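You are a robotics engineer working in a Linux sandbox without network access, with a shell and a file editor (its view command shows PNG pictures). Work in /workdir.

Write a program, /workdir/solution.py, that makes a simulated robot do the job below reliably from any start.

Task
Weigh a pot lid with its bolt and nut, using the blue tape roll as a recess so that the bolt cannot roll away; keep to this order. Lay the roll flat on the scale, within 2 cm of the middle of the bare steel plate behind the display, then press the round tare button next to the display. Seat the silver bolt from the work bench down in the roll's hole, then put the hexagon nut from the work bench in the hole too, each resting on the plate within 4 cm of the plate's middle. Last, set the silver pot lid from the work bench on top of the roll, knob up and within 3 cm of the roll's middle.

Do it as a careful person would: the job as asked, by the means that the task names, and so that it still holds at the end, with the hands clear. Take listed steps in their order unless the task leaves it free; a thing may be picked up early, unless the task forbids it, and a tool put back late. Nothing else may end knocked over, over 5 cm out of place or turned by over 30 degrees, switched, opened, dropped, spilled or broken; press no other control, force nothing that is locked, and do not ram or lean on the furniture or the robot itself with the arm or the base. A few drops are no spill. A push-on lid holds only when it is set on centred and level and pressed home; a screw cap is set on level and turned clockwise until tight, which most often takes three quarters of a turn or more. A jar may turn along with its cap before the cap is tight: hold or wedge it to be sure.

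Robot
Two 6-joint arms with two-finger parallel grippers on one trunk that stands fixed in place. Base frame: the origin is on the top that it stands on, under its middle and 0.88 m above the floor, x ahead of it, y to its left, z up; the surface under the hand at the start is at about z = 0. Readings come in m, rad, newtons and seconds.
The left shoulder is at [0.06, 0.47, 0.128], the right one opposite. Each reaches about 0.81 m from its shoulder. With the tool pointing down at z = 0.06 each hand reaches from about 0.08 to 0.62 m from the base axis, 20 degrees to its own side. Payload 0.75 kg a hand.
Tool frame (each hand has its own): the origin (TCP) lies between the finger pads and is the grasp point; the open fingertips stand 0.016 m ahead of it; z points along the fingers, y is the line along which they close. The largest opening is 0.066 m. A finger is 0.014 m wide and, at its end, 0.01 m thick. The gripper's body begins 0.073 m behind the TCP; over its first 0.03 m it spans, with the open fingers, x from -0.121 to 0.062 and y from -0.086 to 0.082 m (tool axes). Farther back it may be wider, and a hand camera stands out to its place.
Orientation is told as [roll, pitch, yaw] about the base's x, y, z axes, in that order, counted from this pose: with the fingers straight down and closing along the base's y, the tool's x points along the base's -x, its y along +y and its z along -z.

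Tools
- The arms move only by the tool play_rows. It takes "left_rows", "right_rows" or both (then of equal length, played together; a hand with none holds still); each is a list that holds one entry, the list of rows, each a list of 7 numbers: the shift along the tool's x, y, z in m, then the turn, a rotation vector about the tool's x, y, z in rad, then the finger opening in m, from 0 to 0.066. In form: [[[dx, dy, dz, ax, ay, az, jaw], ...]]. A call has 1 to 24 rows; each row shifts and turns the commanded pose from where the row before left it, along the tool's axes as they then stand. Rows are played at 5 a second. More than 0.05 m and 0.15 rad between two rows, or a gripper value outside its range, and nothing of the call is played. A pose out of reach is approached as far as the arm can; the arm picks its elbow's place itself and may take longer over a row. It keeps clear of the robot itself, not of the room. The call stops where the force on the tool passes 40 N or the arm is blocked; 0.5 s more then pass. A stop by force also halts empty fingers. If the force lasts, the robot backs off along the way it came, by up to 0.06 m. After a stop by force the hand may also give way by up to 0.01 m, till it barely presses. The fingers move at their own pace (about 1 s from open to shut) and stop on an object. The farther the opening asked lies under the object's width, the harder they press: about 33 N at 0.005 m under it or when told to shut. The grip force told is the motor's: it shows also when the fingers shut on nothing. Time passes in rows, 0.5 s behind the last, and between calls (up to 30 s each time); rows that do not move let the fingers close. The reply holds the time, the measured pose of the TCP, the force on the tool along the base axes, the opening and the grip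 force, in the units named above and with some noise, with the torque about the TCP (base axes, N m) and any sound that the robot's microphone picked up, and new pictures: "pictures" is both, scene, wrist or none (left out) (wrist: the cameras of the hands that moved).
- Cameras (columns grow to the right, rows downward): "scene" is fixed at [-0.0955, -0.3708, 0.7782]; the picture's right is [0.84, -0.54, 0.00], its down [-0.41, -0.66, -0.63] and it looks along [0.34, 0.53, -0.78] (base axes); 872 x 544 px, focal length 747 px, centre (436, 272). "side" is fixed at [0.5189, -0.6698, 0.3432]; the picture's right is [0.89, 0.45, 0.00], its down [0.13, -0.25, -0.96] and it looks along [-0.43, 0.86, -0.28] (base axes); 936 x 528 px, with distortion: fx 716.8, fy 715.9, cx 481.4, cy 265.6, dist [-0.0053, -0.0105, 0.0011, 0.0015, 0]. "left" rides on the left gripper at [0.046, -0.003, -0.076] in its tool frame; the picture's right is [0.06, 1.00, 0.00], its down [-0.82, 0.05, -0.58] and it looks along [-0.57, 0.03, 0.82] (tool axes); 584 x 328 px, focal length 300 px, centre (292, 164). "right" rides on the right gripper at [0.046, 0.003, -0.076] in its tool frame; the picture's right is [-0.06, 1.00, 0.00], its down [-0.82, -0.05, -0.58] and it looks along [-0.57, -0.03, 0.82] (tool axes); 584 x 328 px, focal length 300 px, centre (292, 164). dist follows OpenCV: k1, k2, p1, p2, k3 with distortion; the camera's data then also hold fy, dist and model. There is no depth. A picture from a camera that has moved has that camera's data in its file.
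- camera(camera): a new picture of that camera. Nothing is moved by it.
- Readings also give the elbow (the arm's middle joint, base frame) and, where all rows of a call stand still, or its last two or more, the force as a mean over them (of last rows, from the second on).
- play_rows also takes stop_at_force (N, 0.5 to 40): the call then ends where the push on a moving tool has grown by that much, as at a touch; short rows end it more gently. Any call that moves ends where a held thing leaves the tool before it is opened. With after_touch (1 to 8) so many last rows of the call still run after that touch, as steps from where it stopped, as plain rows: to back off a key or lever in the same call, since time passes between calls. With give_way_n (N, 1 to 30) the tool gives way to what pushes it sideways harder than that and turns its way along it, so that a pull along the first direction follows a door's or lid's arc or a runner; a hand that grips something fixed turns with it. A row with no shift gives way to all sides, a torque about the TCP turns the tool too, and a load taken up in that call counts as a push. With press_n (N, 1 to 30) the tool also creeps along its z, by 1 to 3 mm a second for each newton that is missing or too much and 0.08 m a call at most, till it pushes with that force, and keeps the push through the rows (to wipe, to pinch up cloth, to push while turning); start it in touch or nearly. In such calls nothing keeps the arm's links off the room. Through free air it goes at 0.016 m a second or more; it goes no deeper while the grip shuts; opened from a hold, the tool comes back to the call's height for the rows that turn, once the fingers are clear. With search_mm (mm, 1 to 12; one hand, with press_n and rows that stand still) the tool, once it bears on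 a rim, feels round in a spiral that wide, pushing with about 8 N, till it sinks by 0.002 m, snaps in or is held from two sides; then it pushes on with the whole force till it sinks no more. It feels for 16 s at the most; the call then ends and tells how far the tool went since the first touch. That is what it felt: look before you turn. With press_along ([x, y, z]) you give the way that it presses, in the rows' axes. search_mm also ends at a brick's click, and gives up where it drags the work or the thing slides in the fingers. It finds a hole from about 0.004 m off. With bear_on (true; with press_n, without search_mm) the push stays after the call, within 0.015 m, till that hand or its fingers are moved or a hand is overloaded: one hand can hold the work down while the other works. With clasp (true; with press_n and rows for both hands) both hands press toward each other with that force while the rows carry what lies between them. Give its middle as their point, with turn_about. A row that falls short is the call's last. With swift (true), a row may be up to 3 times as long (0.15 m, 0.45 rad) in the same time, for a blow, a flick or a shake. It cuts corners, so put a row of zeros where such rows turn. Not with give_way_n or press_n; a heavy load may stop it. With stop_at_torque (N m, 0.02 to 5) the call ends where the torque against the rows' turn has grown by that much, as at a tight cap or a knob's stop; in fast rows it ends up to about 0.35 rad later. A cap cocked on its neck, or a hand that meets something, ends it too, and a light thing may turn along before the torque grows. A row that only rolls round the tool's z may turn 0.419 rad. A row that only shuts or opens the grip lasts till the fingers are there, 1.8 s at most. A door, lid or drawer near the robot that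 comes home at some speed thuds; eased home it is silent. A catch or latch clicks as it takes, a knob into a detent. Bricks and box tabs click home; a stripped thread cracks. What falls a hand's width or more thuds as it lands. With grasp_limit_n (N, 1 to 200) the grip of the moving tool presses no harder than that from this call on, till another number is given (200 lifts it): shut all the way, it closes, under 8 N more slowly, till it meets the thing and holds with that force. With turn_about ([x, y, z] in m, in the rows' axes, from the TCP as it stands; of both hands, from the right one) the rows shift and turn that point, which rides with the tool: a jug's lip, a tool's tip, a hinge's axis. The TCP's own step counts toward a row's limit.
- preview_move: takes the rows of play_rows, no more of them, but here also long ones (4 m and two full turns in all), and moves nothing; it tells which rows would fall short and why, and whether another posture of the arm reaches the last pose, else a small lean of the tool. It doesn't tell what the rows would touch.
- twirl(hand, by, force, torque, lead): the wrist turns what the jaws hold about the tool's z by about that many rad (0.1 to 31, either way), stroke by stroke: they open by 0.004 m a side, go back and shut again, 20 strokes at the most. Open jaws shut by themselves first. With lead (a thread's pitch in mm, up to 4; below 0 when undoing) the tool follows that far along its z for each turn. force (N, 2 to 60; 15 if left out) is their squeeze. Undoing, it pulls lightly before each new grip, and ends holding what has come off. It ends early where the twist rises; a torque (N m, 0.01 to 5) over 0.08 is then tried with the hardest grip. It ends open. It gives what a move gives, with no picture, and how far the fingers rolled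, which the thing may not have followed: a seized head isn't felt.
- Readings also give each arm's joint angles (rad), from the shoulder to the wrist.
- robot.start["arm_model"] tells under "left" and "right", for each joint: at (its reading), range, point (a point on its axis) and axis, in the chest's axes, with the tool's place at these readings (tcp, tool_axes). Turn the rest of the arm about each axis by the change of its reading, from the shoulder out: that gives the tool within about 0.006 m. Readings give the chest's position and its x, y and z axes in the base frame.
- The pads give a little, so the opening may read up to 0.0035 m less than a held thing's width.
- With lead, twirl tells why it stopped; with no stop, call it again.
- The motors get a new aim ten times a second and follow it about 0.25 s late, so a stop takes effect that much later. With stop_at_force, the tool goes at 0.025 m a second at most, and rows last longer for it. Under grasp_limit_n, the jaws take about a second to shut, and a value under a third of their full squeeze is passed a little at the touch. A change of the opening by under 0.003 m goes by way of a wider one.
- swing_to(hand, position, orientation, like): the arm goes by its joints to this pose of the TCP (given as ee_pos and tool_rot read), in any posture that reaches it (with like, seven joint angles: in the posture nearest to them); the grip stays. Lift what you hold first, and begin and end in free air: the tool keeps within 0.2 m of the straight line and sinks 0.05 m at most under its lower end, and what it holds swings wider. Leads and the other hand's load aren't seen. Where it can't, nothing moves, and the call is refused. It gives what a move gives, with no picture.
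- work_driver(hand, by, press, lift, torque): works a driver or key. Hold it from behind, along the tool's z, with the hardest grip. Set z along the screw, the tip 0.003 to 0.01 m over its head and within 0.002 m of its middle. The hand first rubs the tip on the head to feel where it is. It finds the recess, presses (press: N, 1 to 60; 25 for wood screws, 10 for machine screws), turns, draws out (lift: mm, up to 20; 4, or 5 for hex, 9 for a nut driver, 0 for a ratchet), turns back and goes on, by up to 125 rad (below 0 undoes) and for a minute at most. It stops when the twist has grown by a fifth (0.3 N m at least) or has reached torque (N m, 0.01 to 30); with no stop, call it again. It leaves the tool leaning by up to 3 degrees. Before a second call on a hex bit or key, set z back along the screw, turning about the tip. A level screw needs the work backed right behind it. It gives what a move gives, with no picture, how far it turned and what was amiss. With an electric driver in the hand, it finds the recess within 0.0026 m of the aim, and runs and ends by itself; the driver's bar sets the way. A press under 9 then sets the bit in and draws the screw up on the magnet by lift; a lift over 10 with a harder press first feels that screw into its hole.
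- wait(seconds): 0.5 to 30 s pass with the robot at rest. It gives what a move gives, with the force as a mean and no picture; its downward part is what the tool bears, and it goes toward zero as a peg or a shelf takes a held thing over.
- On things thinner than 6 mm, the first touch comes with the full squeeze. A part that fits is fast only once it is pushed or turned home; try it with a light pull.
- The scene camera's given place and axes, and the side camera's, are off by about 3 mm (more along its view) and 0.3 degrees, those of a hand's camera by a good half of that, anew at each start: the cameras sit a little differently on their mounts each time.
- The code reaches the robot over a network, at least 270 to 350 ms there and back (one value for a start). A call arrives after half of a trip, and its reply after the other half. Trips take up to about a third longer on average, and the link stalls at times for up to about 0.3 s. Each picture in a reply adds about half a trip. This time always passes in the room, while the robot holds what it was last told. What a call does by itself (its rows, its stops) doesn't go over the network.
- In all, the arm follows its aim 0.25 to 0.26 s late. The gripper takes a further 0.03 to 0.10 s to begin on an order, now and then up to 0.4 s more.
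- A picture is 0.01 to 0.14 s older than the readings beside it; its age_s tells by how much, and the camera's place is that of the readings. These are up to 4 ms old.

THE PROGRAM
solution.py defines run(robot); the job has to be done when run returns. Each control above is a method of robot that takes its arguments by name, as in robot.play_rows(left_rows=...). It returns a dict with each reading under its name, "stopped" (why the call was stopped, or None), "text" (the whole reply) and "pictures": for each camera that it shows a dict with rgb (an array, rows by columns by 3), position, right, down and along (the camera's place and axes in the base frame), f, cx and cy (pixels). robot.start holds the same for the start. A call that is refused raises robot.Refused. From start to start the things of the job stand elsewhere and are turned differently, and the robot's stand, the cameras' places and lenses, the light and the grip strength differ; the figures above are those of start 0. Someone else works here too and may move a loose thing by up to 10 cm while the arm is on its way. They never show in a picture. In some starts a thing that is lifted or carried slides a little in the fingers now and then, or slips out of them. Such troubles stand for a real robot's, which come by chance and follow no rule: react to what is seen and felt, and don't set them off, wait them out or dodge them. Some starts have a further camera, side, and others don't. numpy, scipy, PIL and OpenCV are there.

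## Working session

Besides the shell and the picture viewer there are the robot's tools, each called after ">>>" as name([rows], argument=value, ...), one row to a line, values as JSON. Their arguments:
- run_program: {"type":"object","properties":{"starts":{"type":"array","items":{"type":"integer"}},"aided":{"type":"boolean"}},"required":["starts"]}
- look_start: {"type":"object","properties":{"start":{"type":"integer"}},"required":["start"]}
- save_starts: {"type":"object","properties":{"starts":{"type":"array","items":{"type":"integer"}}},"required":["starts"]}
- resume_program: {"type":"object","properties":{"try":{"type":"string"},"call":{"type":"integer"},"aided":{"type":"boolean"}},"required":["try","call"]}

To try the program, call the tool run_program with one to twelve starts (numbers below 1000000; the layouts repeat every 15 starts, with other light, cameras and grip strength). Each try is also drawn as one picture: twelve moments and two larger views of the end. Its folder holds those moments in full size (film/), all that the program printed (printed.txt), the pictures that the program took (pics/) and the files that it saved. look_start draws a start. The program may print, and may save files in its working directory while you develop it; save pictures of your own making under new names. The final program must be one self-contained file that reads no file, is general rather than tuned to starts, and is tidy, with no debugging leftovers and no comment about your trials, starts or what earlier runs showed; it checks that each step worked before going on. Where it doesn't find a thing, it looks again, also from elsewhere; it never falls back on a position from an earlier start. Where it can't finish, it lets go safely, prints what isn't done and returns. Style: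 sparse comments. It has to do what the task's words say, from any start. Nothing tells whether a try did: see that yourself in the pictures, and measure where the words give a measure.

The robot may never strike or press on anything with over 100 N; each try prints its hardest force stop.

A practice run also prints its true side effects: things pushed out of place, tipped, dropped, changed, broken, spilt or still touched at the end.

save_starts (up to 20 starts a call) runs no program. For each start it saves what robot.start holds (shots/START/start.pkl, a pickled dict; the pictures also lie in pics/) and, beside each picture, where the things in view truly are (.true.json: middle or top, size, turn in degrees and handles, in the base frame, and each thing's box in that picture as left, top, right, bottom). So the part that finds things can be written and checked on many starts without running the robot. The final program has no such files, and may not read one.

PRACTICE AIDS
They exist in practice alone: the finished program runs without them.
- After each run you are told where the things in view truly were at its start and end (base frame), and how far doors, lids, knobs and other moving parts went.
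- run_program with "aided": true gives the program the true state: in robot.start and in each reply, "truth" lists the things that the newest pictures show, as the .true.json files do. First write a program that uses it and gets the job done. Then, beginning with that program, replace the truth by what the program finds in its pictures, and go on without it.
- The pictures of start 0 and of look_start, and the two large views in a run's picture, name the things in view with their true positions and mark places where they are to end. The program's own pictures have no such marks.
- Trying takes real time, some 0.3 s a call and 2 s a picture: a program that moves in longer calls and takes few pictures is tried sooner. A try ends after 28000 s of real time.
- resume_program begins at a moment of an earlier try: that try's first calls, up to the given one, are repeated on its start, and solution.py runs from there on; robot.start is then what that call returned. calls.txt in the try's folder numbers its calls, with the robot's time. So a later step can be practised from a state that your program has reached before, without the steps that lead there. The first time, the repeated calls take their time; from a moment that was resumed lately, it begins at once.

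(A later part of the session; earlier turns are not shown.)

```bash
cd /workdir && ls -la . src dev runs && cat src/a_head.py src/b_things.py
```

```text
.:
total 44
drwxr-xr-x  8 agent agent 4096 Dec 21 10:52 .
drwxr-xr-x 22 root  root  4096 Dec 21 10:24 ..
drwxr-xr-x  2 agent agent 4096 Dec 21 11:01 dev
drwxr-xr-x  2 agent agent 4096 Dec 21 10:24 pics
drwxr-xr-x 12 agent agent 4096 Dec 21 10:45 runs
drwxr-xr-x 22 agent agent 4096 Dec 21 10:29 shots
-rw-r--r--  1 agent agent 4457 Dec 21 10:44 solution.py
drwxr-xr-x  2 agent agent 4096 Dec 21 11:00 src
drwxr-xr-x  3 agent agent 4096 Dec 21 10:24 start0

dev:
total 112
drwxr-xr-x 2 agent agent  4096 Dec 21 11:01 .
drwxr-xr-x 8 agent agent  4096 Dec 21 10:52 ..
-rw-r--r-- 1 agent agent   934 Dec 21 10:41 an1.py
-rw-r--r-- 1 agent agent  1202 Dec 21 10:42 an2.py
-rw-r--r-- 1 agent agent   950 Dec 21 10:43 an3.py
-rw-r--r-- 1 agent agent  2924 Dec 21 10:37 base.py
-rw-r--r-- 1 agent agent  2629 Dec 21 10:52 cal.pkl
-rw-r--r-- 1 agent agent  1371 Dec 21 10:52 core.py
-rw-r--r-- 1 agent agent 55863 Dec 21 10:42 err.pkl
-rw-r--r-- 1 agent agent  4091 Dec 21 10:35 fit0.py
-rw-r--r-- 1 agent agent  1057 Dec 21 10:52 t1.py
-rw-r--r-- 1 agent agent  2560 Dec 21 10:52 t2.py
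-rw-r--r-- 1 agent agent  1511 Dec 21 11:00 t3.py
-rw-r--r-- 1 agent agent   736 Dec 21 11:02 t4.py
-rw-r--r-- 1 agent agent  1255 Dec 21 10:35 util.py

runs:
total 48
drwxr-xr-x 12 agent agent 4096 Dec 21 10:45 .
drwxr-xr-x  8 agent agent 4096 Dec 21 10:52 ..
drwxr-xr-x  4 agent agent 4096 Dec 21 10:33 002_start0
drwxr-xr-x  4 agent agent 4096 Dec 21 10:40 003_start1
drwxr-xr-x  4 agent agent 4096 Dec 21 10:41 003_start10
drwxr-xr-x  4 agent agent 4096 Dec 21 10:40 003_start11
drwxr-xr-x  4 agent agent 4096 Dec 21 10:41 003_start2
drwxr-xr-x  4 agent agent 4096 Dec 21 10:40 003_start3
drwxr-xr-x  4 agent agent 4096 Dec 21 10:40 003_start4
drwxr-xr-x  4 agent agent 4096 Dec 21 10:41 003_start5
drwxr-xr-x  4 agent agent 4096 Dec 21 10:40 003_start9
drwxr-xr-x  4 agent agent 4096 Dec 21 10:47 004_start0

src:
total 36
drwxr-xr-x 2 agent agent 4096 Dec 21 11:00 .
drwxr-xr-x 8 agent agent 4096 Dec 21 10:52 ..
-rw-r--r-- 1 agent agent 3026 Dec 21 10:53 a_head.py
-rw-r--r-- 1 agent agent 4683 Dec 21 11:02 b_things.py
-rw-r--r-- 1 agent agent 8918 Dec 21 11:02 c_see.py
-rw-r--r-- 1 agent agent 3278 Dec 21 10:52 d_kin.py
"""Weigh a pot lid with its bolt and nut, with a tape roll as a recess.

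Things are found by fitting their outlines to the pictures. Each arm first learns its
joint offsets from views of the scale, so that its camera and fingers agree with the room.
Poses are 4 x 4 matrices in the base frame; a thing's origin is the middle of its underside.
"""
from collections import namedtuple

import cv2
import numpy as np
from scipy.optimize import least_squares
from scipy.spatial.transform import Rotation

UP = np.array([0.0, 0.0, 1.0])
DOWN = np.diag([-1.0, 1.0, -1.0])
BENCH = (0.03, 0.45, -0.56, 0.56)


class Trouble(Exception):
    """The job cannot go on."""


# ---------------------------------------------------------------- geometry

def rot(vector):
    return Rotation.from_rotvec(vector).as_matrix()


def rotvec(matrix):
    return Rotation.from_matrix(matrix).as_rotvec()


def frame(position, axes=np.eye(3)):
    pose = np.eye(4)
    pose[:3, :3], pose[:3, 3] = axes, position
    return pose


def level(position, yaw=0.0):
    return frame(position, rot(UP * yaw))


def apply(pose, points):
    return np.asarray(points) @ pose[:3, :3].T + pose[:3, 3]


def inverse(pose):
    return frame(-pose[:3, :3].T @ pose[:3, 3], pose[:3, :3].T)


def nudged(pose, twist):
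    return frame(pose[:3, 3] + twist[:3], rot(twist[3:]) @ pose[:3, :3])


def twist_between(a, b):
    return np.r_[b[:3, 3] - a[:3, 3], rotvec(b[:3, :3] @ a[:3, :3].T)]


def raised(pose, height):
    return frame(pose[:3, 3] + UP * height, pose[:3, :3])


def yaw_of(pose):
    return np.arctan2(pose[1, 0], pose[0, 0])


def apart(a, b):
    return np.linalg.norm(a[:2, 3] - b[:2, 3])


def heading(yaw):
    return np.array([np.cos(yaw), np.sin(yaw), 0.0])


def wrap(angle, period=2 * np.pi):
    return (angle + period / 2) % period - period / 2


def arc(radius, z, count, start=0.0, end=2 * np.pi, centre=(0.0, 0.0)):
    a = np.linspace(start, end, count + 1)
    return np.c_[centre[0] + radius * np.cos(a), centre[1] + radius * np.sin(a), np.full(len(a), z)]


def along(line, step):
    """Rows of point and direction, spread over a polyline."""
    line = np.asarray(line, float)
    run = np.r_[0, np.cumsum(np.linalg.norm(np.diff(line, axis=0), axis=1))]
    count = max(1, round(run[-1] / step))
    at = (np.arange(count) + 0.5) * run[-1] / count
    piece = np.searchsorted(run, at) - 1
    way = (line[piece + 1] - line[piece]) / (run[piece + 1] - run[piece])[:, None]
    return np.c_[line[piece] + way * (at - run[piece])[:, None], way]


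def circle(radius, z, count, centre=(0.0, 0.0)):
    points = arc(radius, z, count, centre=centre)[:-1]
    return np.c_[points, np.cross(UP, points - [*centre, z]) / radius]


def silhouette(points, eye, step):
    """The outline of a small convex body as seen from the eye."""
    across = np.linalg.svd((eye - points.mean(0))[None])[2][1:]
    hull = cv2.convexHull(np.float32(points @ across.T * 1000), returnPoints=False)[:, 0]
    return along(points[np.r_[hull, hull[0]]], step)


# ---------------------------------------------------------------- the things

def ramp(value, low, high):
    return float(np.clip((value - low) / (high - low), 0, 1))


class Thing:
    """outline: edges to fit; layers: level edges to search for; body, around: where its colour is judged."""

    turns, grain = [0.0], 0.0

    def edges(self, eye):
        return self.outline

    def variants(self, pose):
        return [pose]

    def likeness(self, view, pose):
        body, around = view.colours(apply(pose, self.body)), view.colours(apply(pose, self.around))
        return self.judge(body, around) if min(len(body), len(around)) >= 4 else 0.0

    def judge(self, body, around):
        body, around = body.mean(1), around.mean(1)
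        ground = np.median(around)
        unrest = np.percentile(np.abs(around - ground), 65) + 0.06 * ground + 1
        return ramp((np.percentile(body, 40) - ground) / unrest, 0.5, 5)


class Scale(Thing):
    name, height, size, grid, turns = "scale", 0.018, 0.14, 0.0025, np.radians(np.arange(0, 360, 4))
    plate = np.array([0.018, 0.0, 0.018])
    button = np.array([-0.0855, -0.055, 0.021])
    corners = [arc(0.02, 0.0175, 6, k * np.pi / 2, (k + 1) * np.pi / 2, (x * 0.0895, y * 0.0645))
               for k, (x, y) in enumerate([(1, 1), (-1, 1), (-1, -1), (1, -1)])]
    display = np.array([[-0.073, 0.03, 0.018], [-0.097, 0.03, 0.018], [-0.097, -0.03, 0.018],
                        [-0.073, -0.03, 0.018], [-0.073, 0.03, 0.018]])
    outline = np.vstack([along(np.vstack(corners + [corners[0][:1]]), 0.007), along(display, 0.003),
                         circle(0.009, 0.02, 16, button[:2])])
    layers = [(0.018, outline)]

    def likeness(self, view, pose):
        return 1.0


class Roll(Thing):
    name, height, size, grid = "roll", 0.025, 0.06, 0.0015
    outer, core, hole = 0.056, 0.0412, 0.0378
    top = np.vstack([circle(outer, height, 64), circle(core, height, 48), circle(hole, height, 32)])
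    layers = [(height, top[:112])]
    body, around = arc(0.049, height, 48), arc(0.0395, height, 48)

    def edges(self, eye):
        foot = circle(self.outer, 0.0, 48)
        return np.vstack([self.top, foot[foot[:, :2] @ eye[:2] > 2 * self.outer ** 2]])

    def judge(self, body, around):
        blue, core = (np.log((c[:, 2] + 5) / (c[:, 0] + 5)) for c in (body, around))
        return ramp(np.percentile(blue, 60) - np.percentile(core, 40), 0.1, 0.5)


class Lid(Thing):
    name, height, size, grid = "lid", 0.062, 0.092, 0.002
    radius, knob = 0.0875, 0.019
    layers = [(0.0035, circle(radius, 0.0035, 80)), (0.0145, circle(0.0695, 0.0145, 48)), (0.056, circle(knob, 0.056, 24))]
    outline = np.vstack([edges for _, edges in layers] + [circle(0.015, 0.0605, 16)])
    body = np.vstack([arc(0.079, 0.006, 40), arc(0.05, 0.018, 40)])

    def likeness(self, view, pose):
        colours = view.colours(apply(pose, self.body)) + 10
        return 1 - ramp(np.median(colours.max(1) / colours.min(1)), 1.35, 1.7) if len(colours) else 0.0


class Nut(Thing):
    name, height, size, grid, turns = "nut", 0.008, 0.012, 0.0007, np.radians(np.arange(0, 60, 10))
    outline = np.vstack([along(arc(0.0098, 0.0073, 6), 0.0019), circle(0.0042, height, 14)])
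    layers = [(height, outline)]
    body, around = arc(0.0066, height, 18), np.vstack([arc(0.014, 0.005, 18), arc(0.018, 0.005, 18)])


class Bolt(Thing):
    name, height, size, grid, turns = "bolt", 0.017, 0.034, 0.001, np.radians(np.arange(0, 360, 9))
    grain = 0.001
    lying = frame([0, 0, 0.0069], rot([0, 0.066, 0]) @ rot([0, np.pi / 2, 0]) @ rot(UP * np.pi / 2))
    head = apply(lying, np.vstack([arc(0.0096, z, 6) for z in (-0.028, -0.022)]))
    shank = apply(lying, np.vstack([arc(0.0044, z, 16) for z in (-0.022, 0.028)]))
    body = apply(lying, np.linspace(-0.026, 0.026, 27)[:, None] * UP)
    around = np.vstack([arc(0.014, 0.007, 10, -np.pi / 2, np.pi / 2, (0.022, 0)),
                        arc(0.016, 0.007, 10, np.pi / 2, 1.5 * np.pi, (-0.024, 0)), body[::3] + [0, 0.012, 0], body[::3] - [0, 0.012, 0]])

    def __init__(self):
        self.layers = [(0.008, self.edges(UP * 10))]

    def edges(self, eye):
        head, shank = silhouette(self.head, eye, 0.0016), silhouette(self.shank, eye, 0.0024)
        joined = (head[:, 0] > -0.025) & (np.abs(head[:, 1]) < 0.006) & (np.abs(head[:, 3]) < 0.7)
        neck = along([[-0.0215, -0.003, 0.0125], [-0.0215, 0.003, 0.0125]], 0.002)
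        return np.vstack([head[~joined], shank[shank[:, 0] > -0.018], neck])

    def variants(self, pose):
        return [pose, pose @ level([0.006, 0, 0], np.pi)]


SCALE, ROLL, LID, NUT, BOLT = Scale(), Roll(), Lid(), Nut(), Bolt()
```

```bash
cd /workdir && cat src/c_see.py src/d_kin.py
```

```text
# ---------------------------------------------------------------- seeing

Match = namedtuple("Match", "pose score seen likeness information")
FAINT = 0.018


def edge_field(rgb, valid, coarse=1.0):
    """Per pixel: the doubled-angle direction of the colour gradient, and its squared strength."""
    image = cv2.GaussianBlur(rgb.astype(np.float32), (0, 0), 0.8 * coarse)
    light = cv2.GaussianBlur(image.mean(2), (0, 0), 4 * coarse) + 25
    gx, gy = (cv2.Sobel(image, cv2.CV_32F, *d) * coarse / (8 * light[..., None]) for d in ((1, 0), (0, 1)))
    xx, yy, xy = (gx * gx).mean(2), (gy * gy).mean(2), (gx * gy).mean(2)
    return np.dstack([xx - yy, 2 * xy, xx + yy]) * valid[..., None].astype(np.float32)


def highlights(rgb):
    """How far each pixel is lighter than the ground about it, from 0 to 1."""
    grey = rgb.min(2)
    return np.clip((np.log((grey + 10.0) / (cv2.medianBlur(grey, 41) + 10.0)) - 0.1) / 0.5, 0, 1).astype(np.float32)


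def sample(image, pixels, method=cv2.INTER_LINEAR):
    pixels = (pixels - 0.5).astype(np.float32)
    return cv2.remap(image, pixels[..., 0], pixels[..., 1], method)


class View:
    """A picture with its camera's pose; jaw is the opening of the fingers that show in it."""

    def __init__(self, picture, pose=None, jaw=None):
        self.rgb = np.ascontiguousarray(picture["rgb"])
        self.pose = camera_pose(picture) if pose is None else pose
        self.focal = np.array([picture["f"], picture.get("fy", picture["f"])])
        self.centre = np.array([picture["cx"], picture["cy"]])
        self.dist = picture.get("dist")
        self.valid = np.zeros(self.rgb.shape[:2], np.uint8)
        self.valid[2:-2, 2:-2] = 1
        if jaw is not None:
            self.hide_fingers(picture, jaw)
        self.fields = {}

    def hide_fingers(self, picture, jaw):
        lens = picture["in_tool"]
        for side in (-1, 1):
            points = apply(inverse(lens), finger_points(jaw, side, margin=0.002))
            points = points[points[:, 2] > 0.005]
            hull = cv2.convexHull(np.int32(points[:, :2] / points[:, 2:] * self.focal + self.centre))
            cv2.fillConvexPoly(self.valid, hull, 0)

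    def project(self, points):
        local = (points - self.pose[:3, 3]) @ self.pose[:3, :3]
        x, y = np.moveaxis(local[..., :2] / np.maximum(local[..., 2:], 1e-3), -1, 0)
        if self.dist is not None:
            k1, k2, p1, p2, k3 = self.dist
            r2 = x * x + y * y
            k = 1 + np.polyval([k3, k2, k1, 0], np.minimum(r2, 1))
            x, y = x * k + 2 * p1 * x * y + p2 * (r2 + 2 * x * x), y * k + p1 * (r2 + 2 * y * y) + 2 * p2 * x * y
        return np.clip(np.stack([x, y], -1) * self.focal + self.centre, -5000, 5000)

    def shows(self, points):
        return sample(self.valid, self.project(points)[None], cv2.INTER_NEAREST)[0] > 0

    def colours(self, points):
        return sample(self.rgb, self.project(points)[None])[0][self.shows(points)].astype(float)

    def candidates(self, thing, area, floor=0.0, turns=None, count=5, bright=False):
        """The level poses in an area (x0, x1, y0, y1) where the thing's outline matches best."""
        turns = thing.turns if turns is None else turns
        step, pad = thing.grid, int((thing.size + 0.009) / thing.grid) + 1
        xs, ys = (np.arange(lo - pad * step, hi + (pad + 1) * step, step) for lo, hi in (area[:2], area[2:]))
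        x, y = np.meshgrid(xs, ys)
        scores = np.zeros((len(turns), len(ys) - 2 * pad, len(xs) - 2 * pad), np.float32)
        for z, edges in thing.layers:
            pixels = self.project(np.dstack([x, y, np.full_like(x, floor + z)]))
            image = sample(self.rgb, pixels, cv2.INTER_CUBIC)
            valid = cv2.erode(sample(self.valid, pixels, cv2.INTER_NEAREST), np.ones((3, 3)))
            field = edge_field(image, valid)
            field = cv2.GaussianBlur(field[..., :2] / (field[..., 2:] + (3 * FAINT) ** 2), (0, 0), 0.8)
            if bright:
                field = np.dstack([field, highlights(image) * valid])
            for score, turn in zip(scores, turns):
                stencil = np.zeros((2 * pad + 1, 2 * pad + 1, field.shape[2]), np.float32)
                cells = lambda points: tuple((np.rint((points @ rot(UP * turn).T)[:, 1::-1] / step).astype(int) + pad).T)
                angle = 2 * (np.arctan2(edges[:, 3], -edges[:, 4]) + turn)
                np.add.at(stencil[..., :2], cells(edges[:, :3]), np.c_[np.cos(angle), np.sin(angle)])
                if bright:
                    np.add.at(stencil[..., 2], cells(thing.body), 0.6 * len(edges) / len(thing.body))
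                    np.add.at(stencil[..., 2], cells(thing.around), -0.9 * len(edges) / len(thing.around))
                score += cv2.matchTemplate(field, stencil, cv2.TM_CCORR)
        best, found = scores.max(0), []
        while len(found) < count and best.max() > 0:
            row, column = np.unravel_index(best.argmax(), best.shape)
            found.append(level([xs[column + pad], ys[row + pad], floor], turns[scores[:, row, column].argmax()]))
            cv2.circle(best, (int(column), int(row)), 6, 0, -1)
        return found

    def measure(self, thing, pose, reach, coarse):
        """For each outline point in view: how it moves with the pose, and the nearest edge's offset and strength."""
        edges = thing.edges(apply(inverse(pose), self.pose[:3, 3]))
        points = apply(pose, edges[:, :3])
        shown = self.shows(points)
        if shown.sum() < 8:
            return None
        points, ways = points[shown], edges[shown, 3:] @ pose[:3, :3].T
        pixels = self.project(points)
        slope = (self.project(points[:, None] + 1e-4 * np.eye(3)) - pixels[:, None]) / 1e-4
        normal = np.einsum("ni,nij->nj", ways, slope)[:, ::-1] * [1, -1]
        normal /= np.linalg.norm(normal, axis=1, keepdims=True) + 1e-9
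        shift = np.einsum("nij,nj->ni", slope, normal) / coarse
        steps = np.arange(-reach - 0.5, reach + 0.6, 0.5)
        if coarse not in self.fields:
            self.fields[coarse] = edge_field(self.rgb, self.valid, coarse)
        field = sample(self.fields[coarse], pixels[:, None] + coarse * normal[:, None] * steps[:, None], cv2.INTER_CUBIC)
        u, v = normal.T[..., None]
        square = field[..., 0] * (u * u - v * v) + field[..., 1] * 2 * u * v
        profile = np.sqrt(np.maximum(2 * square - field[..., 2], 0))
        before, here, after = profile[:, :-2], profile[:, 1:-1], profile[:, 2:]
        peaks = np.where((here >= before) & (here > after), here, 0)
        pick = np.arange(len(points)), (np.sqrt(peaks) * np.exp(-0.7 * (steps[1:-1] / reach) ** 2)).argmax(1)
        bend = np.minimum(before[pick] - 2 * here[pick] + after[pick], -1e-9)
        offset = steps[1:-1][pick[1]] + np.clip(0.25 * (before[pick] - after[pick]) / bend, -0.25, 0.25)
        strength = peaks[pick] ** 2 / (peaks[pick] ** 2 + FAINT ** 2)
        return np.c_[shift, np.cross(points - pose[:3, 3], shift)], offset, strength, shown.mean()

    def fit(self, thing, pose, spread, reach=4):
        """Pulls the outline onto the picture's edges; spread is the doubt in pose (shifts, then turns)."""
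        prior, twist = np.diag(np.asarray(spread, float) ** -2), np.zeros(6)
        coarse = max(1.0, round(2 * thing.grain * self.focal[0] / np.linalg.norm((pose - self.pose)[:3, 3])) / 2)
        for reach in np.maximum(np.round(reach * np.array([1, 1, 0.7, 0.5, 0.3, 0, 0])), 2):
            found = self.measure(thing, nudged(pose, twist), reach, coarse)
            if found is None:
                return Match(pose, 0.0, 0.0, 0.0, None)
            slope, offset, strength, seen = found
            change = np.zeros(6)
            for width in reach * np.array([0.8, 0.5, 0.3]):
                weight = strength / (1 + ((offset - slope @ change) / width) ** 2) ** 2
                information = slope.T @ (slope * weight[:, None])
                change = np.linalg.solve(information + prior, slope.T @ (weight * offset) - prior @ twist)
            twist += change
        score = np.mean(strength * np.exp(-((offset - slope @ change) / 1.3) ** 2))
        pose = nudged(pose, twist)
        return Match(pose, score, seen, thing.likeness(self, pose), information)


def camera_pose(picture):
    axes = np.c_[picture["right"], picture["down"], picture["along"]]
    return frame(picture["position"], Rotation.from_matrix(axes).as_matrix())


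def finger_points(jaw, side, margin=0.0, heights=(0.0, 0.012, 0.024, 0.04, 0.058, 0.07)):
    """Corners of one wedge-shaped finger in the tool frame, at some heights over its tip."""
    return np.array([[sx * (0.0052 + 0.37 * min(h, 0.064) + margin),
                      side * (jaw / 2 + (0.0015 + 0.38 * h + margin if outer else -margin)),
                      0.016 - h + (margin if h == 0 else 0)]
                     for h in heights for sx in (-1, 1) for outer in (0, 1)])


# ---------------------------------------------------------------- the arms

JOINTS = [0, 1, 3, 4, 5, 6]


class Chain:
    """The kinematics of one arm."""

    def __init__(self, start, hand):
        model, chest = start["arm_model"][hand], np.array(start["chest position"])
        self.home, self.limits, axes, points = (np.array(model[k])[JOINTS] for k in ("at", "range", "axis", "point"))
        self.axes, self.points = axes / np.linalg.norm(axes, axis=1, keepdims=True), points + chest
        self.tool = frame(model["tcp"] + chest, Rotation.from_matrix(np.array(model["tool_axes"]).T).as_matrix())

    def forward(self, angles, slopes=False):
        link, axes, points = np.eye(4), [], []
        for turn, axis, point in zip(rot(self.axes * (angles - self.home)[:, None]), self.axes, self.points):
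            axes.append(link[:3, :3] @ axis)
            points.append(apply(link, point))
            link = link @ frame(point - turn @ point, turn)
        pose = link @ self.tool
        return (pose, np.c_[np.cross(axes, pose[:3, 3] - points), axes].T) if slopes else pose

    def solve(self, pose, angles):
        for _ in range(25):
            now, slope = self.forward(angles, True)
            error = twist_between(now, pose)
            if np.abs(error).max() < 3e-5:
                return angles
            step = np.linalg.solve(slope.T @ slope + 1e-5 * np.eye(6), slope.T @ error)
            angles = np.clip(angles + step * min(1, 0.5 / np.abs(step).max()), *self.limits.T)
        return None


class Calibration:
    """Joint offsets, the camera's seat on the hand and a level shift of the arm, learnt from sightings."""

    SPREAD = np.r_[0.025, 0.012, 0.02, 0.05, 0.04, 0.05, [0.0015] * 3, [0.003] * 3, 0.004, 0.004, 0.006]
    JITTER = np.diag(np.r_[[0.0006] * 3, [0.003] * 3] ** 2)

    def __init__(self, chain, lens):
        self.chain, self.nominal = chain, lens
        self.values, self.sightings = np.zeros(15), []

    def tool(self, angles, values=None):
        v = self.values if values is None else values
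        return level([v[12], v[13], 0], v[14]) @ self.chain.forward(angles + v[:6])

    def lens(self, values=None):
        return nudged(self.nominal, (self.values if values is None else values)[6:12])

    def angles(self, pose, near):
        v = self.values
        angles = self.chain.solve(inverse(level([v[12], v[13], 0], v[14])) @ pose, near + v[:6])
        return None if angles is None else angles - v[:6]

    def add(self, angles, view, match, truth):
        doubt = np.linalg.inv(match.information / 2 + np.eye(6)) + self.JITTER
        weight = np.linalg.cholesky(np.linalg.inv(doubt)).T
        self.sightings.append((angles, inverse(view.pose) @ match.pose, truth, weight))
        self.values = least_squares(self.misfit, self.values, x_scale=self.SPREAD, loss="soft_l1", f_scale=2).x

    def misfit(self, values):
        errors = [weight @ twist_between(truth, self.tool(angles, values) @ self.lens(values) @ seen)
                  for angles, seen, truth, weight in self.sightings]
        return np.concatenate(errors + [values / self.SPREAD])


def read_pose(reply, hand):
    return frame(reply[hand + "_ee_pos"], Rotation.from_euler("xyz", reply[hand + "_tool_rot"]).as_matrix() @ DOWN)
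```

```bash
cd /workdir && cat dev/core.py dev/util.py dev/base.py dev/t1.py; cat solution.py | head -150
```

```text
import glob as _g
for _f in sorted(_g.glob('/workdir/src/[a-d]_*.py')): exec(compile(open(_f).read(),_f,'exec'))
import pickle, json, time
from util import sheet, load
np.set_printoptions(linewidth=200,suppress=True)
NAMES={'scale':'kitchen scale','roll':'masking tape','lid':'metal lid','nut':'nut','bolt':'bolt'}
def true_pose(truth,thing):
    t=[t for t in truth if t['name']==NAMES[thing.name]]
    if not t: return None
    t=t[0]; return level([t['centre'][0],t['centre'][1],t['foot_top_z'][0]],np.radians(t['yaw']+(90 if thing is SCALE else 0)))
def hand_view(r,h,cal):
    pic=r['pictures'][h]; q=cal.chain.solve(read_pose(r,h),np.array(r[h+'_joint angles'])[JOINTS])
    return View(dict(pic,in_tool=cal.lens()),cal.tool(q)@cal.lens(),r[h+'_opening']),q
def draw(v,thing,pose,im=None,col=(255,0,0),k=1):
    if im is None:
        im=v.rgb.copy(); im[v.valid==0]=im[v.valid==0]//2+np.uint8([0,40,0])
        im=cv2.resize(im,None,fx=k,fy=k,interpolation=cv2.INTER_CUBIC)
    e=thing.edges(apply(inverse(pose),v.pose[:3,3]))
    for u,w in v.project(apply(pose,e[:,:3]))*k: cv2.circle(im,(int(u),int(w)),1,col,-1)
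    return im
def crop(v,im,pose,half,k=1,size=None):
    u,w=v.project(pose[:3,3][None])[0]*k
    o=cv2.getRectSubPix(im,(2*half,2*half),(float(u),float(w)))
    return o if size is None else cv2.resize(o,(size,size),interpolation=cv2.INTER_AREA)
import numpy as np, cv2, pickle, json, glob
from PIL import Image
def load(s):
    d=pickle.load(open(f'/workdir/shots/{s}/start.pkl','rb')); T={}
    for f in glob.glob(f'/workdir/shots/{s}/pics/*.true.json'):
        for t in json.load(open(f))['things']: T[t['name']]=t
    return d,T
def proj(c,P):
    P=np.asarray(P,float)-c['position']
    x,y,z=P@c['right'],P@c['down'],P@c['along']
    x,y=x/z,y/z
    if 'dist' in c:
        k1,k2,p1,p2,k3=c['dist']; r2=x*x+y*y; k=1+k1*r2+k2*r2**2+k3*r2**3
        x,y=x*k+2*p1*x*y+p2*(r2+2*x*x),y*k+p1*(r2+2*y*y)+2*p2*x*y
    return np.stack([c['f']*x+c['cx'],c.get('fy',c['f'])*y+c['cy']],-1)
def ortho(c,x0,x1,y0,y1,z,res):
    xs=np.arange(x1,x0,-res); ys=np.arange(y1,y0,-res)
    Y,X=np.meshgrid(ys,xs); uv=proj(c,np.stack([X,Y,np.full_like(X,z)],-1)).astype(np.float32)
    return cv2.remap(c['rgb'],uv[...,0]-.5,uv[...,1]-.5,cv2.INTER_CUBIC)
def sheet(ims,cols,path='/tmp/a.png'):
    h=max(i.shape[0] for i in ims); w=max(i.shape[1] for i in ims); rows=-(-len(ims)//cols)
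    W=np.zeros((rows*h,cols*w,3),np.uint8)
    for k,i in enumerate(ims):
        if i.ndim==2: i=np.dstack([i]*3)
        W[(k//cols)*h:(k//cols)*h+i.shape[0],(k%cols)*w:(k%cols)*w+i.shape[1]]=i
    Image.fromarray(W).save(path)
import numpy as np, pickle
from scipy.spatial.transform import Rotation as Rot
DOWN=np.diag([-1.,1.,-1.])
JOINTS=[0,1,3,4,5,6]
def rot(v): return Rot.from_rotvec(v).as_matrix()
def rotvec(R): return Rot.from_matrix(R).as_rotvec()
def pose_of(r,h):
    return np.array(r[h+'_ee_pos']), Rot.from_euler('xyz',r[h+'_tool_rot']).as_matrix()@DOWN
def ori(yaw,pitch=0,roll=0):
    return Rot.from_euler('xyz',[roll,pitch,yaw]).as_matrix()@DOWN
class Kin:
    def __init__(s,start,h):
        m=start['arm_model'][h]; c=np.array(start['chest position'])
        s.at=np.array(m['at'])[JOINTS]; s.pt=np.array(m['point'])[JOINTS]+c; s.ax=np.array(m['axis'])[JOINTS]
        s.ax/=np.linalg.norm(s.ax,axis=1,keepdims=True); s.rng=np.array(m['range'])[JOINTS]
        s.tcp=np.array(m['tcp'])+c; s.R0=Rot.from_matrix(np.array(m['tool_axes']).T).as_matrix()
    def fk(s,q,full=False):
        R,t=np.eye(3),np.zeros(3); pts=[];axs=[]
        for Q,p,a in zip(rot(s.ax*(q-s.at)[:,None]),s.pt,s.ax):
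            pts.append(R@p+t); axs.append(R@a)
            t=t+R@(p-Q@p); R=R@Q
        p=R@s.tcp+t; axs=np.array(axs); pts=np.array(pts)
        J=np.vstack([np.cross(axs,p-pts).T,axs.T])
        return (p,R@s.R0,J,pts,axs) if full else (p,R@s.R0,J)
    def ik(s,p,R,q):
        q=np.array(q,float)
        for _ in range(60):
            a,B,J=s.fk(q); e=np.r_[p-a,rotvec(R@B.T)]
            if np.abs(e).max()<1e-5: return q
            d=np.linalg.solve(J.T@J+1e-5*np.eye(6),J.T@e); q=np.clip(q+d*min(1,.4/np.abs(d).max()),s.rng[:,0],s.rng[:,1])
        return None
class Arm:
    def __init__(s,robot,h):
        s.robot,s.h=robot,h; s.r=robot.start; s.k=Kin(robot.start,h)
        s.p,s.R=pose_of(s.r,h); s.jaw=0.066; s.q=s.k.at.copy(); s.log=[]
    def rows(s,p,R,step=0.04,turn=0.14):
        rv=rotvec(s.R.T@R)
        n=int(max(1,np.ceil(np.linalg.norm(p-s.p)/step),np.ceil(np.linalg.norm(rv)/turn)))
        out=[];Rc=s.R.copy();d=(p-s.p)/n; q=s.q
        for i in range(n):
            out.append([*map(float,Rc.T@d),*map(float,rv/n),s.jaw]); Rc=Rc@rot(rv/n)
            q=s.k.ik(s.p+d*(i+1),Rc,q)
            if q is None or q[2]<.4 or (np.minimum(q-s.k.rng[:,0],s.k.rng[:,1]-q)<.08).any(): return None,None
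        return out,q
    def go(s,p,R=None,jaw=None,step=0.04,pics=None,hold=0,tag='',**kw):
        p=np.array(p,float); R=s.R if R is None else R
        if jaw is not None: s.jaw=jaw
        rows,q=s.rows(p,R,step)
        if rows is None: print(s.h,tag,'unreachable',p.round(3)); return None
        rows=rows+[[0,0,0,0,0,0,s.jaw]]*hold
        while rows:
            a={s.h+'_rows':[rows[:24]]}; rows=rows[24:]
            if pics and not rows: a['pictures']=pics
            s.r=s.robot.play_rows(**a,**kw)
        s.p,s.R,s.q=p,R,q
        s.log.append(dict(s.r,h=s.h,cp=p,cR=R,cq=q,tag=tag,jaw=s.jaw))
        if s.r['stopped'] or 'reach' in s.r['text']: print(s.r['stopped'],s.r['text'])
        return s.r
from core import *
out={}
for s in [1,2,3,4,5,9,10,11]:
    D=pickle.load(open(f'../runs/003_start{s}/log.pkl','rb')); st=D['start']; S=true_pose(st['truth'],SCALE)
    for h in('right','left'):
        ch=Chain(st,h); cal=Calibration(ch,inverse(read_pose(st,h))@camera_pose(st['pictures'][h])); line=''
        for r in D['log']:
            if r['h']!=h or r['tag']!='scale': continue
            v,q=hand_view(r,h,cal); t=time.time()
            if not cal.sightings:
                c=v.candidates(SCALE,(S[0,3]-.05,S[0,3]+.05,S[1,3]-.05,S[1,3]+.05),turns=np.radians(np.arange(-10,11,2.5)))
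                m=max((v.fit(SCALE,p,[.03,.03,.015,.08,.08,.1],8) for p in c),key=lambda m:m.score)
            else: m=v.fit(SCALE,S,[.004]*3+[.02]*3,7)
            e=twist_between(S,m.pose)
            line+=' | %.2f %.1f %.1f'%(m.score,np.linalg.norm(e[:3])*1e3,np.degrees(np.linalg.norm(e[3:])))
            if m.score>.5: cal.add(q,v,m,S)
        print(s,h[0],line)
        out[s,h]=cal
pickle.dump({k:c.values for k,c in out.items()},open('cal.pkl','wb'))
import numpy as np, pickle
from scipy.spatial.transform import Rotation as Rot
DOWN=np.diag([-1.,1.,-1.])
JOINTS=[0,1,3,4,5,6]
def rot(v): return Rot.from_rotvec(v).as_matrix()
def rotvec(R): return Rot.from_matrix(R).as_rotvec()
def pose_of(r,h):
    return np.array(r[h+'_ee_pos']), Rot.from_euler('xyz',r[h+'_tool_rot']).as_matrix()@DOWN
def ori(yaw,pitch=0,roll=0):
    return Rot.from_euler('xyz',[roll,pitch,yaw]).as_matrix()@DOWN
class Kin:
    def __init__(s,start,h):
        m=start['arm_model'][h]; c=np.array(start['chest position'])
        s.at=np.array(m['at'])[JOINTS]; s.pt=np.array(m['point'])[JOINTS]+c; s.ax=np.array(m['axis'])[JOINTS]
        s.ax/=np.linalg.norm(s.ax,axis=1,keepdims=True); s.rng=np.array(m['range'])[JOINTS]
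        s.tcp=np.array(m['tcp'])+c; s.R0=Rot.from_matrix(np.array(m['tool_axes']).T).as_matrix()
    def fk(s,q,full=False):
        R,t=np.eye(3),np.zeros(3); pts=[];axs=[]
        for Q,p,a in zip(rot(s.ax*(q-s.at)[:,None]),s.pt,s.ax):
            pts.append(R@p+t); axs.append(R@a)
            t=t+R@(p-Q@p); R=R@Q
        p=R@s.tcp+t; axs=np.array(axs); pts=np.array(pts)
        J=np.vstack([np.cross(axs,p-pts).T,axs.T])
        return (p,R@s.R0,J,pts,axs) if full else (p,R@s.R0,J)
    def ik(s,p,R,q):
        q=np.array(q,float)
        for _ in range(60):
            a,B,J=s.fk(q); e=np.r_[p-a,rotvec(R@B.T)]
            if np.abs(e).max()<1e-5: return q
            d=np.linalg.solve(J.T@J+1e-5*np.eye(6),J.T@e); q=np.clip(q+d*min(1,.4/np.abs(d).max()),s.rng[:,0],s.rng[:,1])
        return None
class Arm:
    def __init__(s,robot,h):
        s.robot,s.h=robot,h; s.r=robot.start; s.k=Kin(robot.start,h)
        s.p,s.R=pose_of(s.r,h); s.jaw=0.066; s.q=s.k.at.copy(); s.log=[]
    def rows(s,p,R,step=0.04,turn=0.14):
        rv=rotvec(s.R.T@R)
        n=int(max(1,np.ceil(np.linalg.norm(p-s.p)/step),np.ceil(np.linalg.norm(rv)/turn)))
        out=[];Rc=s.R.copy();d=(p-s.p)/n; q=s.q
        for i in range(n):
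            out.append([*map(float,Rc.T@d),*map(float,rv/n),s.jaw]); Rc=Rc@rot(rv/n)
            q=s.k.ik(s.p+d*(i+1),Rc,q)
            if q is None or q[2]<.4 or (np.minimum(q-s.k.rng[:,0],s.k.rng[:,1]-q)<.08).any(): return None,None
        return out,q
    def go(s,p,R=None,jaw=None,step=0.04,pics=None,hold=0,tag='',**kw):
        p=np.array(p,float); R=s.R if R is None else R
        if jaw is not None: s.jaw=jaw
        rows,q=s.rows(p,R,step)
        if rows is None: print(s.h,tag,'unreachable',p.round(3)); return None
        rows=rows+[[0,0,0,0,0,0,s.jaw]]*hold
        while rows:
            a={s.h+'_rows':[rows[:24]]}; rows=rows[24:]
            if pics and not rows: a['pictures']=pics
            s.r=s.robot.play_rows(**a,**kw)
        s.p,s.R,s.q=p,R,q
        s.log.append(dict(s.r,h=s.h,cp=p,cR=R,cq=q,tag=tag,jaw=s.jaw))
        if s.r['stopped'] or 'reach' in s.r['text']: print(s.r['stopped'],s.r['text'])
        return s.r
def sync(A,p,R):
    e=Rot.from_matrix(R@DOWN).as_euler('xyz')
    q=A.k.ik(np.array(p),R,A.q); like=np.zeros(7); like[JOINTS]=q
    A.r=A.robot.swing_to(hand=A.h,position=list(map(float,p)),orientation=list(map(float,e)),like=list(map(float,like)))
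    A.p,A.R,A.q=np.array(p),R,q
    print('swing',A.r['time'],A.r['stopped'],(np.array(A.r[A.h+'_joint angles'])[JOINTS]-q).round(3))
def run(robot):
    L,A=Arm(robot,'left'),Arm(robot,'right')
    sync(L,[0.22,0.42,0.28],ori(0))
    sync(A,[0.36,-0.40,0.25],ori(0))
    pics=[]
    for yaw,jaw in[(np.radians(30),0),(np.radians(30),.02),(np.radians(120),.02)]:
        A.go([0.385,-0.44,0.27],ori(yaw),jaw=jaw); pics.append((A.r,robot.camera(camera='side')))
    A.go([0.2,-0.3,0.12],ori(0.5),jaw=.03)
    for p in([0.16,-0.2,0.08],[0.2,0.03,0.08]):
        A.go(p,ori(0.5)); q0=A.q.copy(); 
        base=q0.copy()
        seq=[.04,.04,.043,.046,.05,.045,.04,.035,.03,.025,.02,.015,.01,.005,0,-.01,-.01,-.01,.0,.01,.02,.03,0,.03,-.03]
        for d in seq:
            pp,R,_=A.k.fk(base+d*np.array([.5,-1,-1,1,1,1])); A.go(pp,R,tag='stair')
            print('%.3f'%d,((np.array(A.r['right_joint angles'])[JOINTS]-base)*np.array([1,-1,-1,1,1,1])*1000).round(0))
    A.go([0.15,-0.25,0.08],ori(0.5))
    for z in [.05,.04]+list(np.arange(.034,-.005,-.003))+[.01,.02,.03,.05]:
        r=A.go([0.15,-0.25,z],tag='touch'); print('%.3f'%z,r['right_ee_pos'],r['right_tool_rot'],r['right_contact_force'])
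    pickle.dump(dict(start=robot.start,log=A.log,pics=pics),open('log.pkl','wb'))
```

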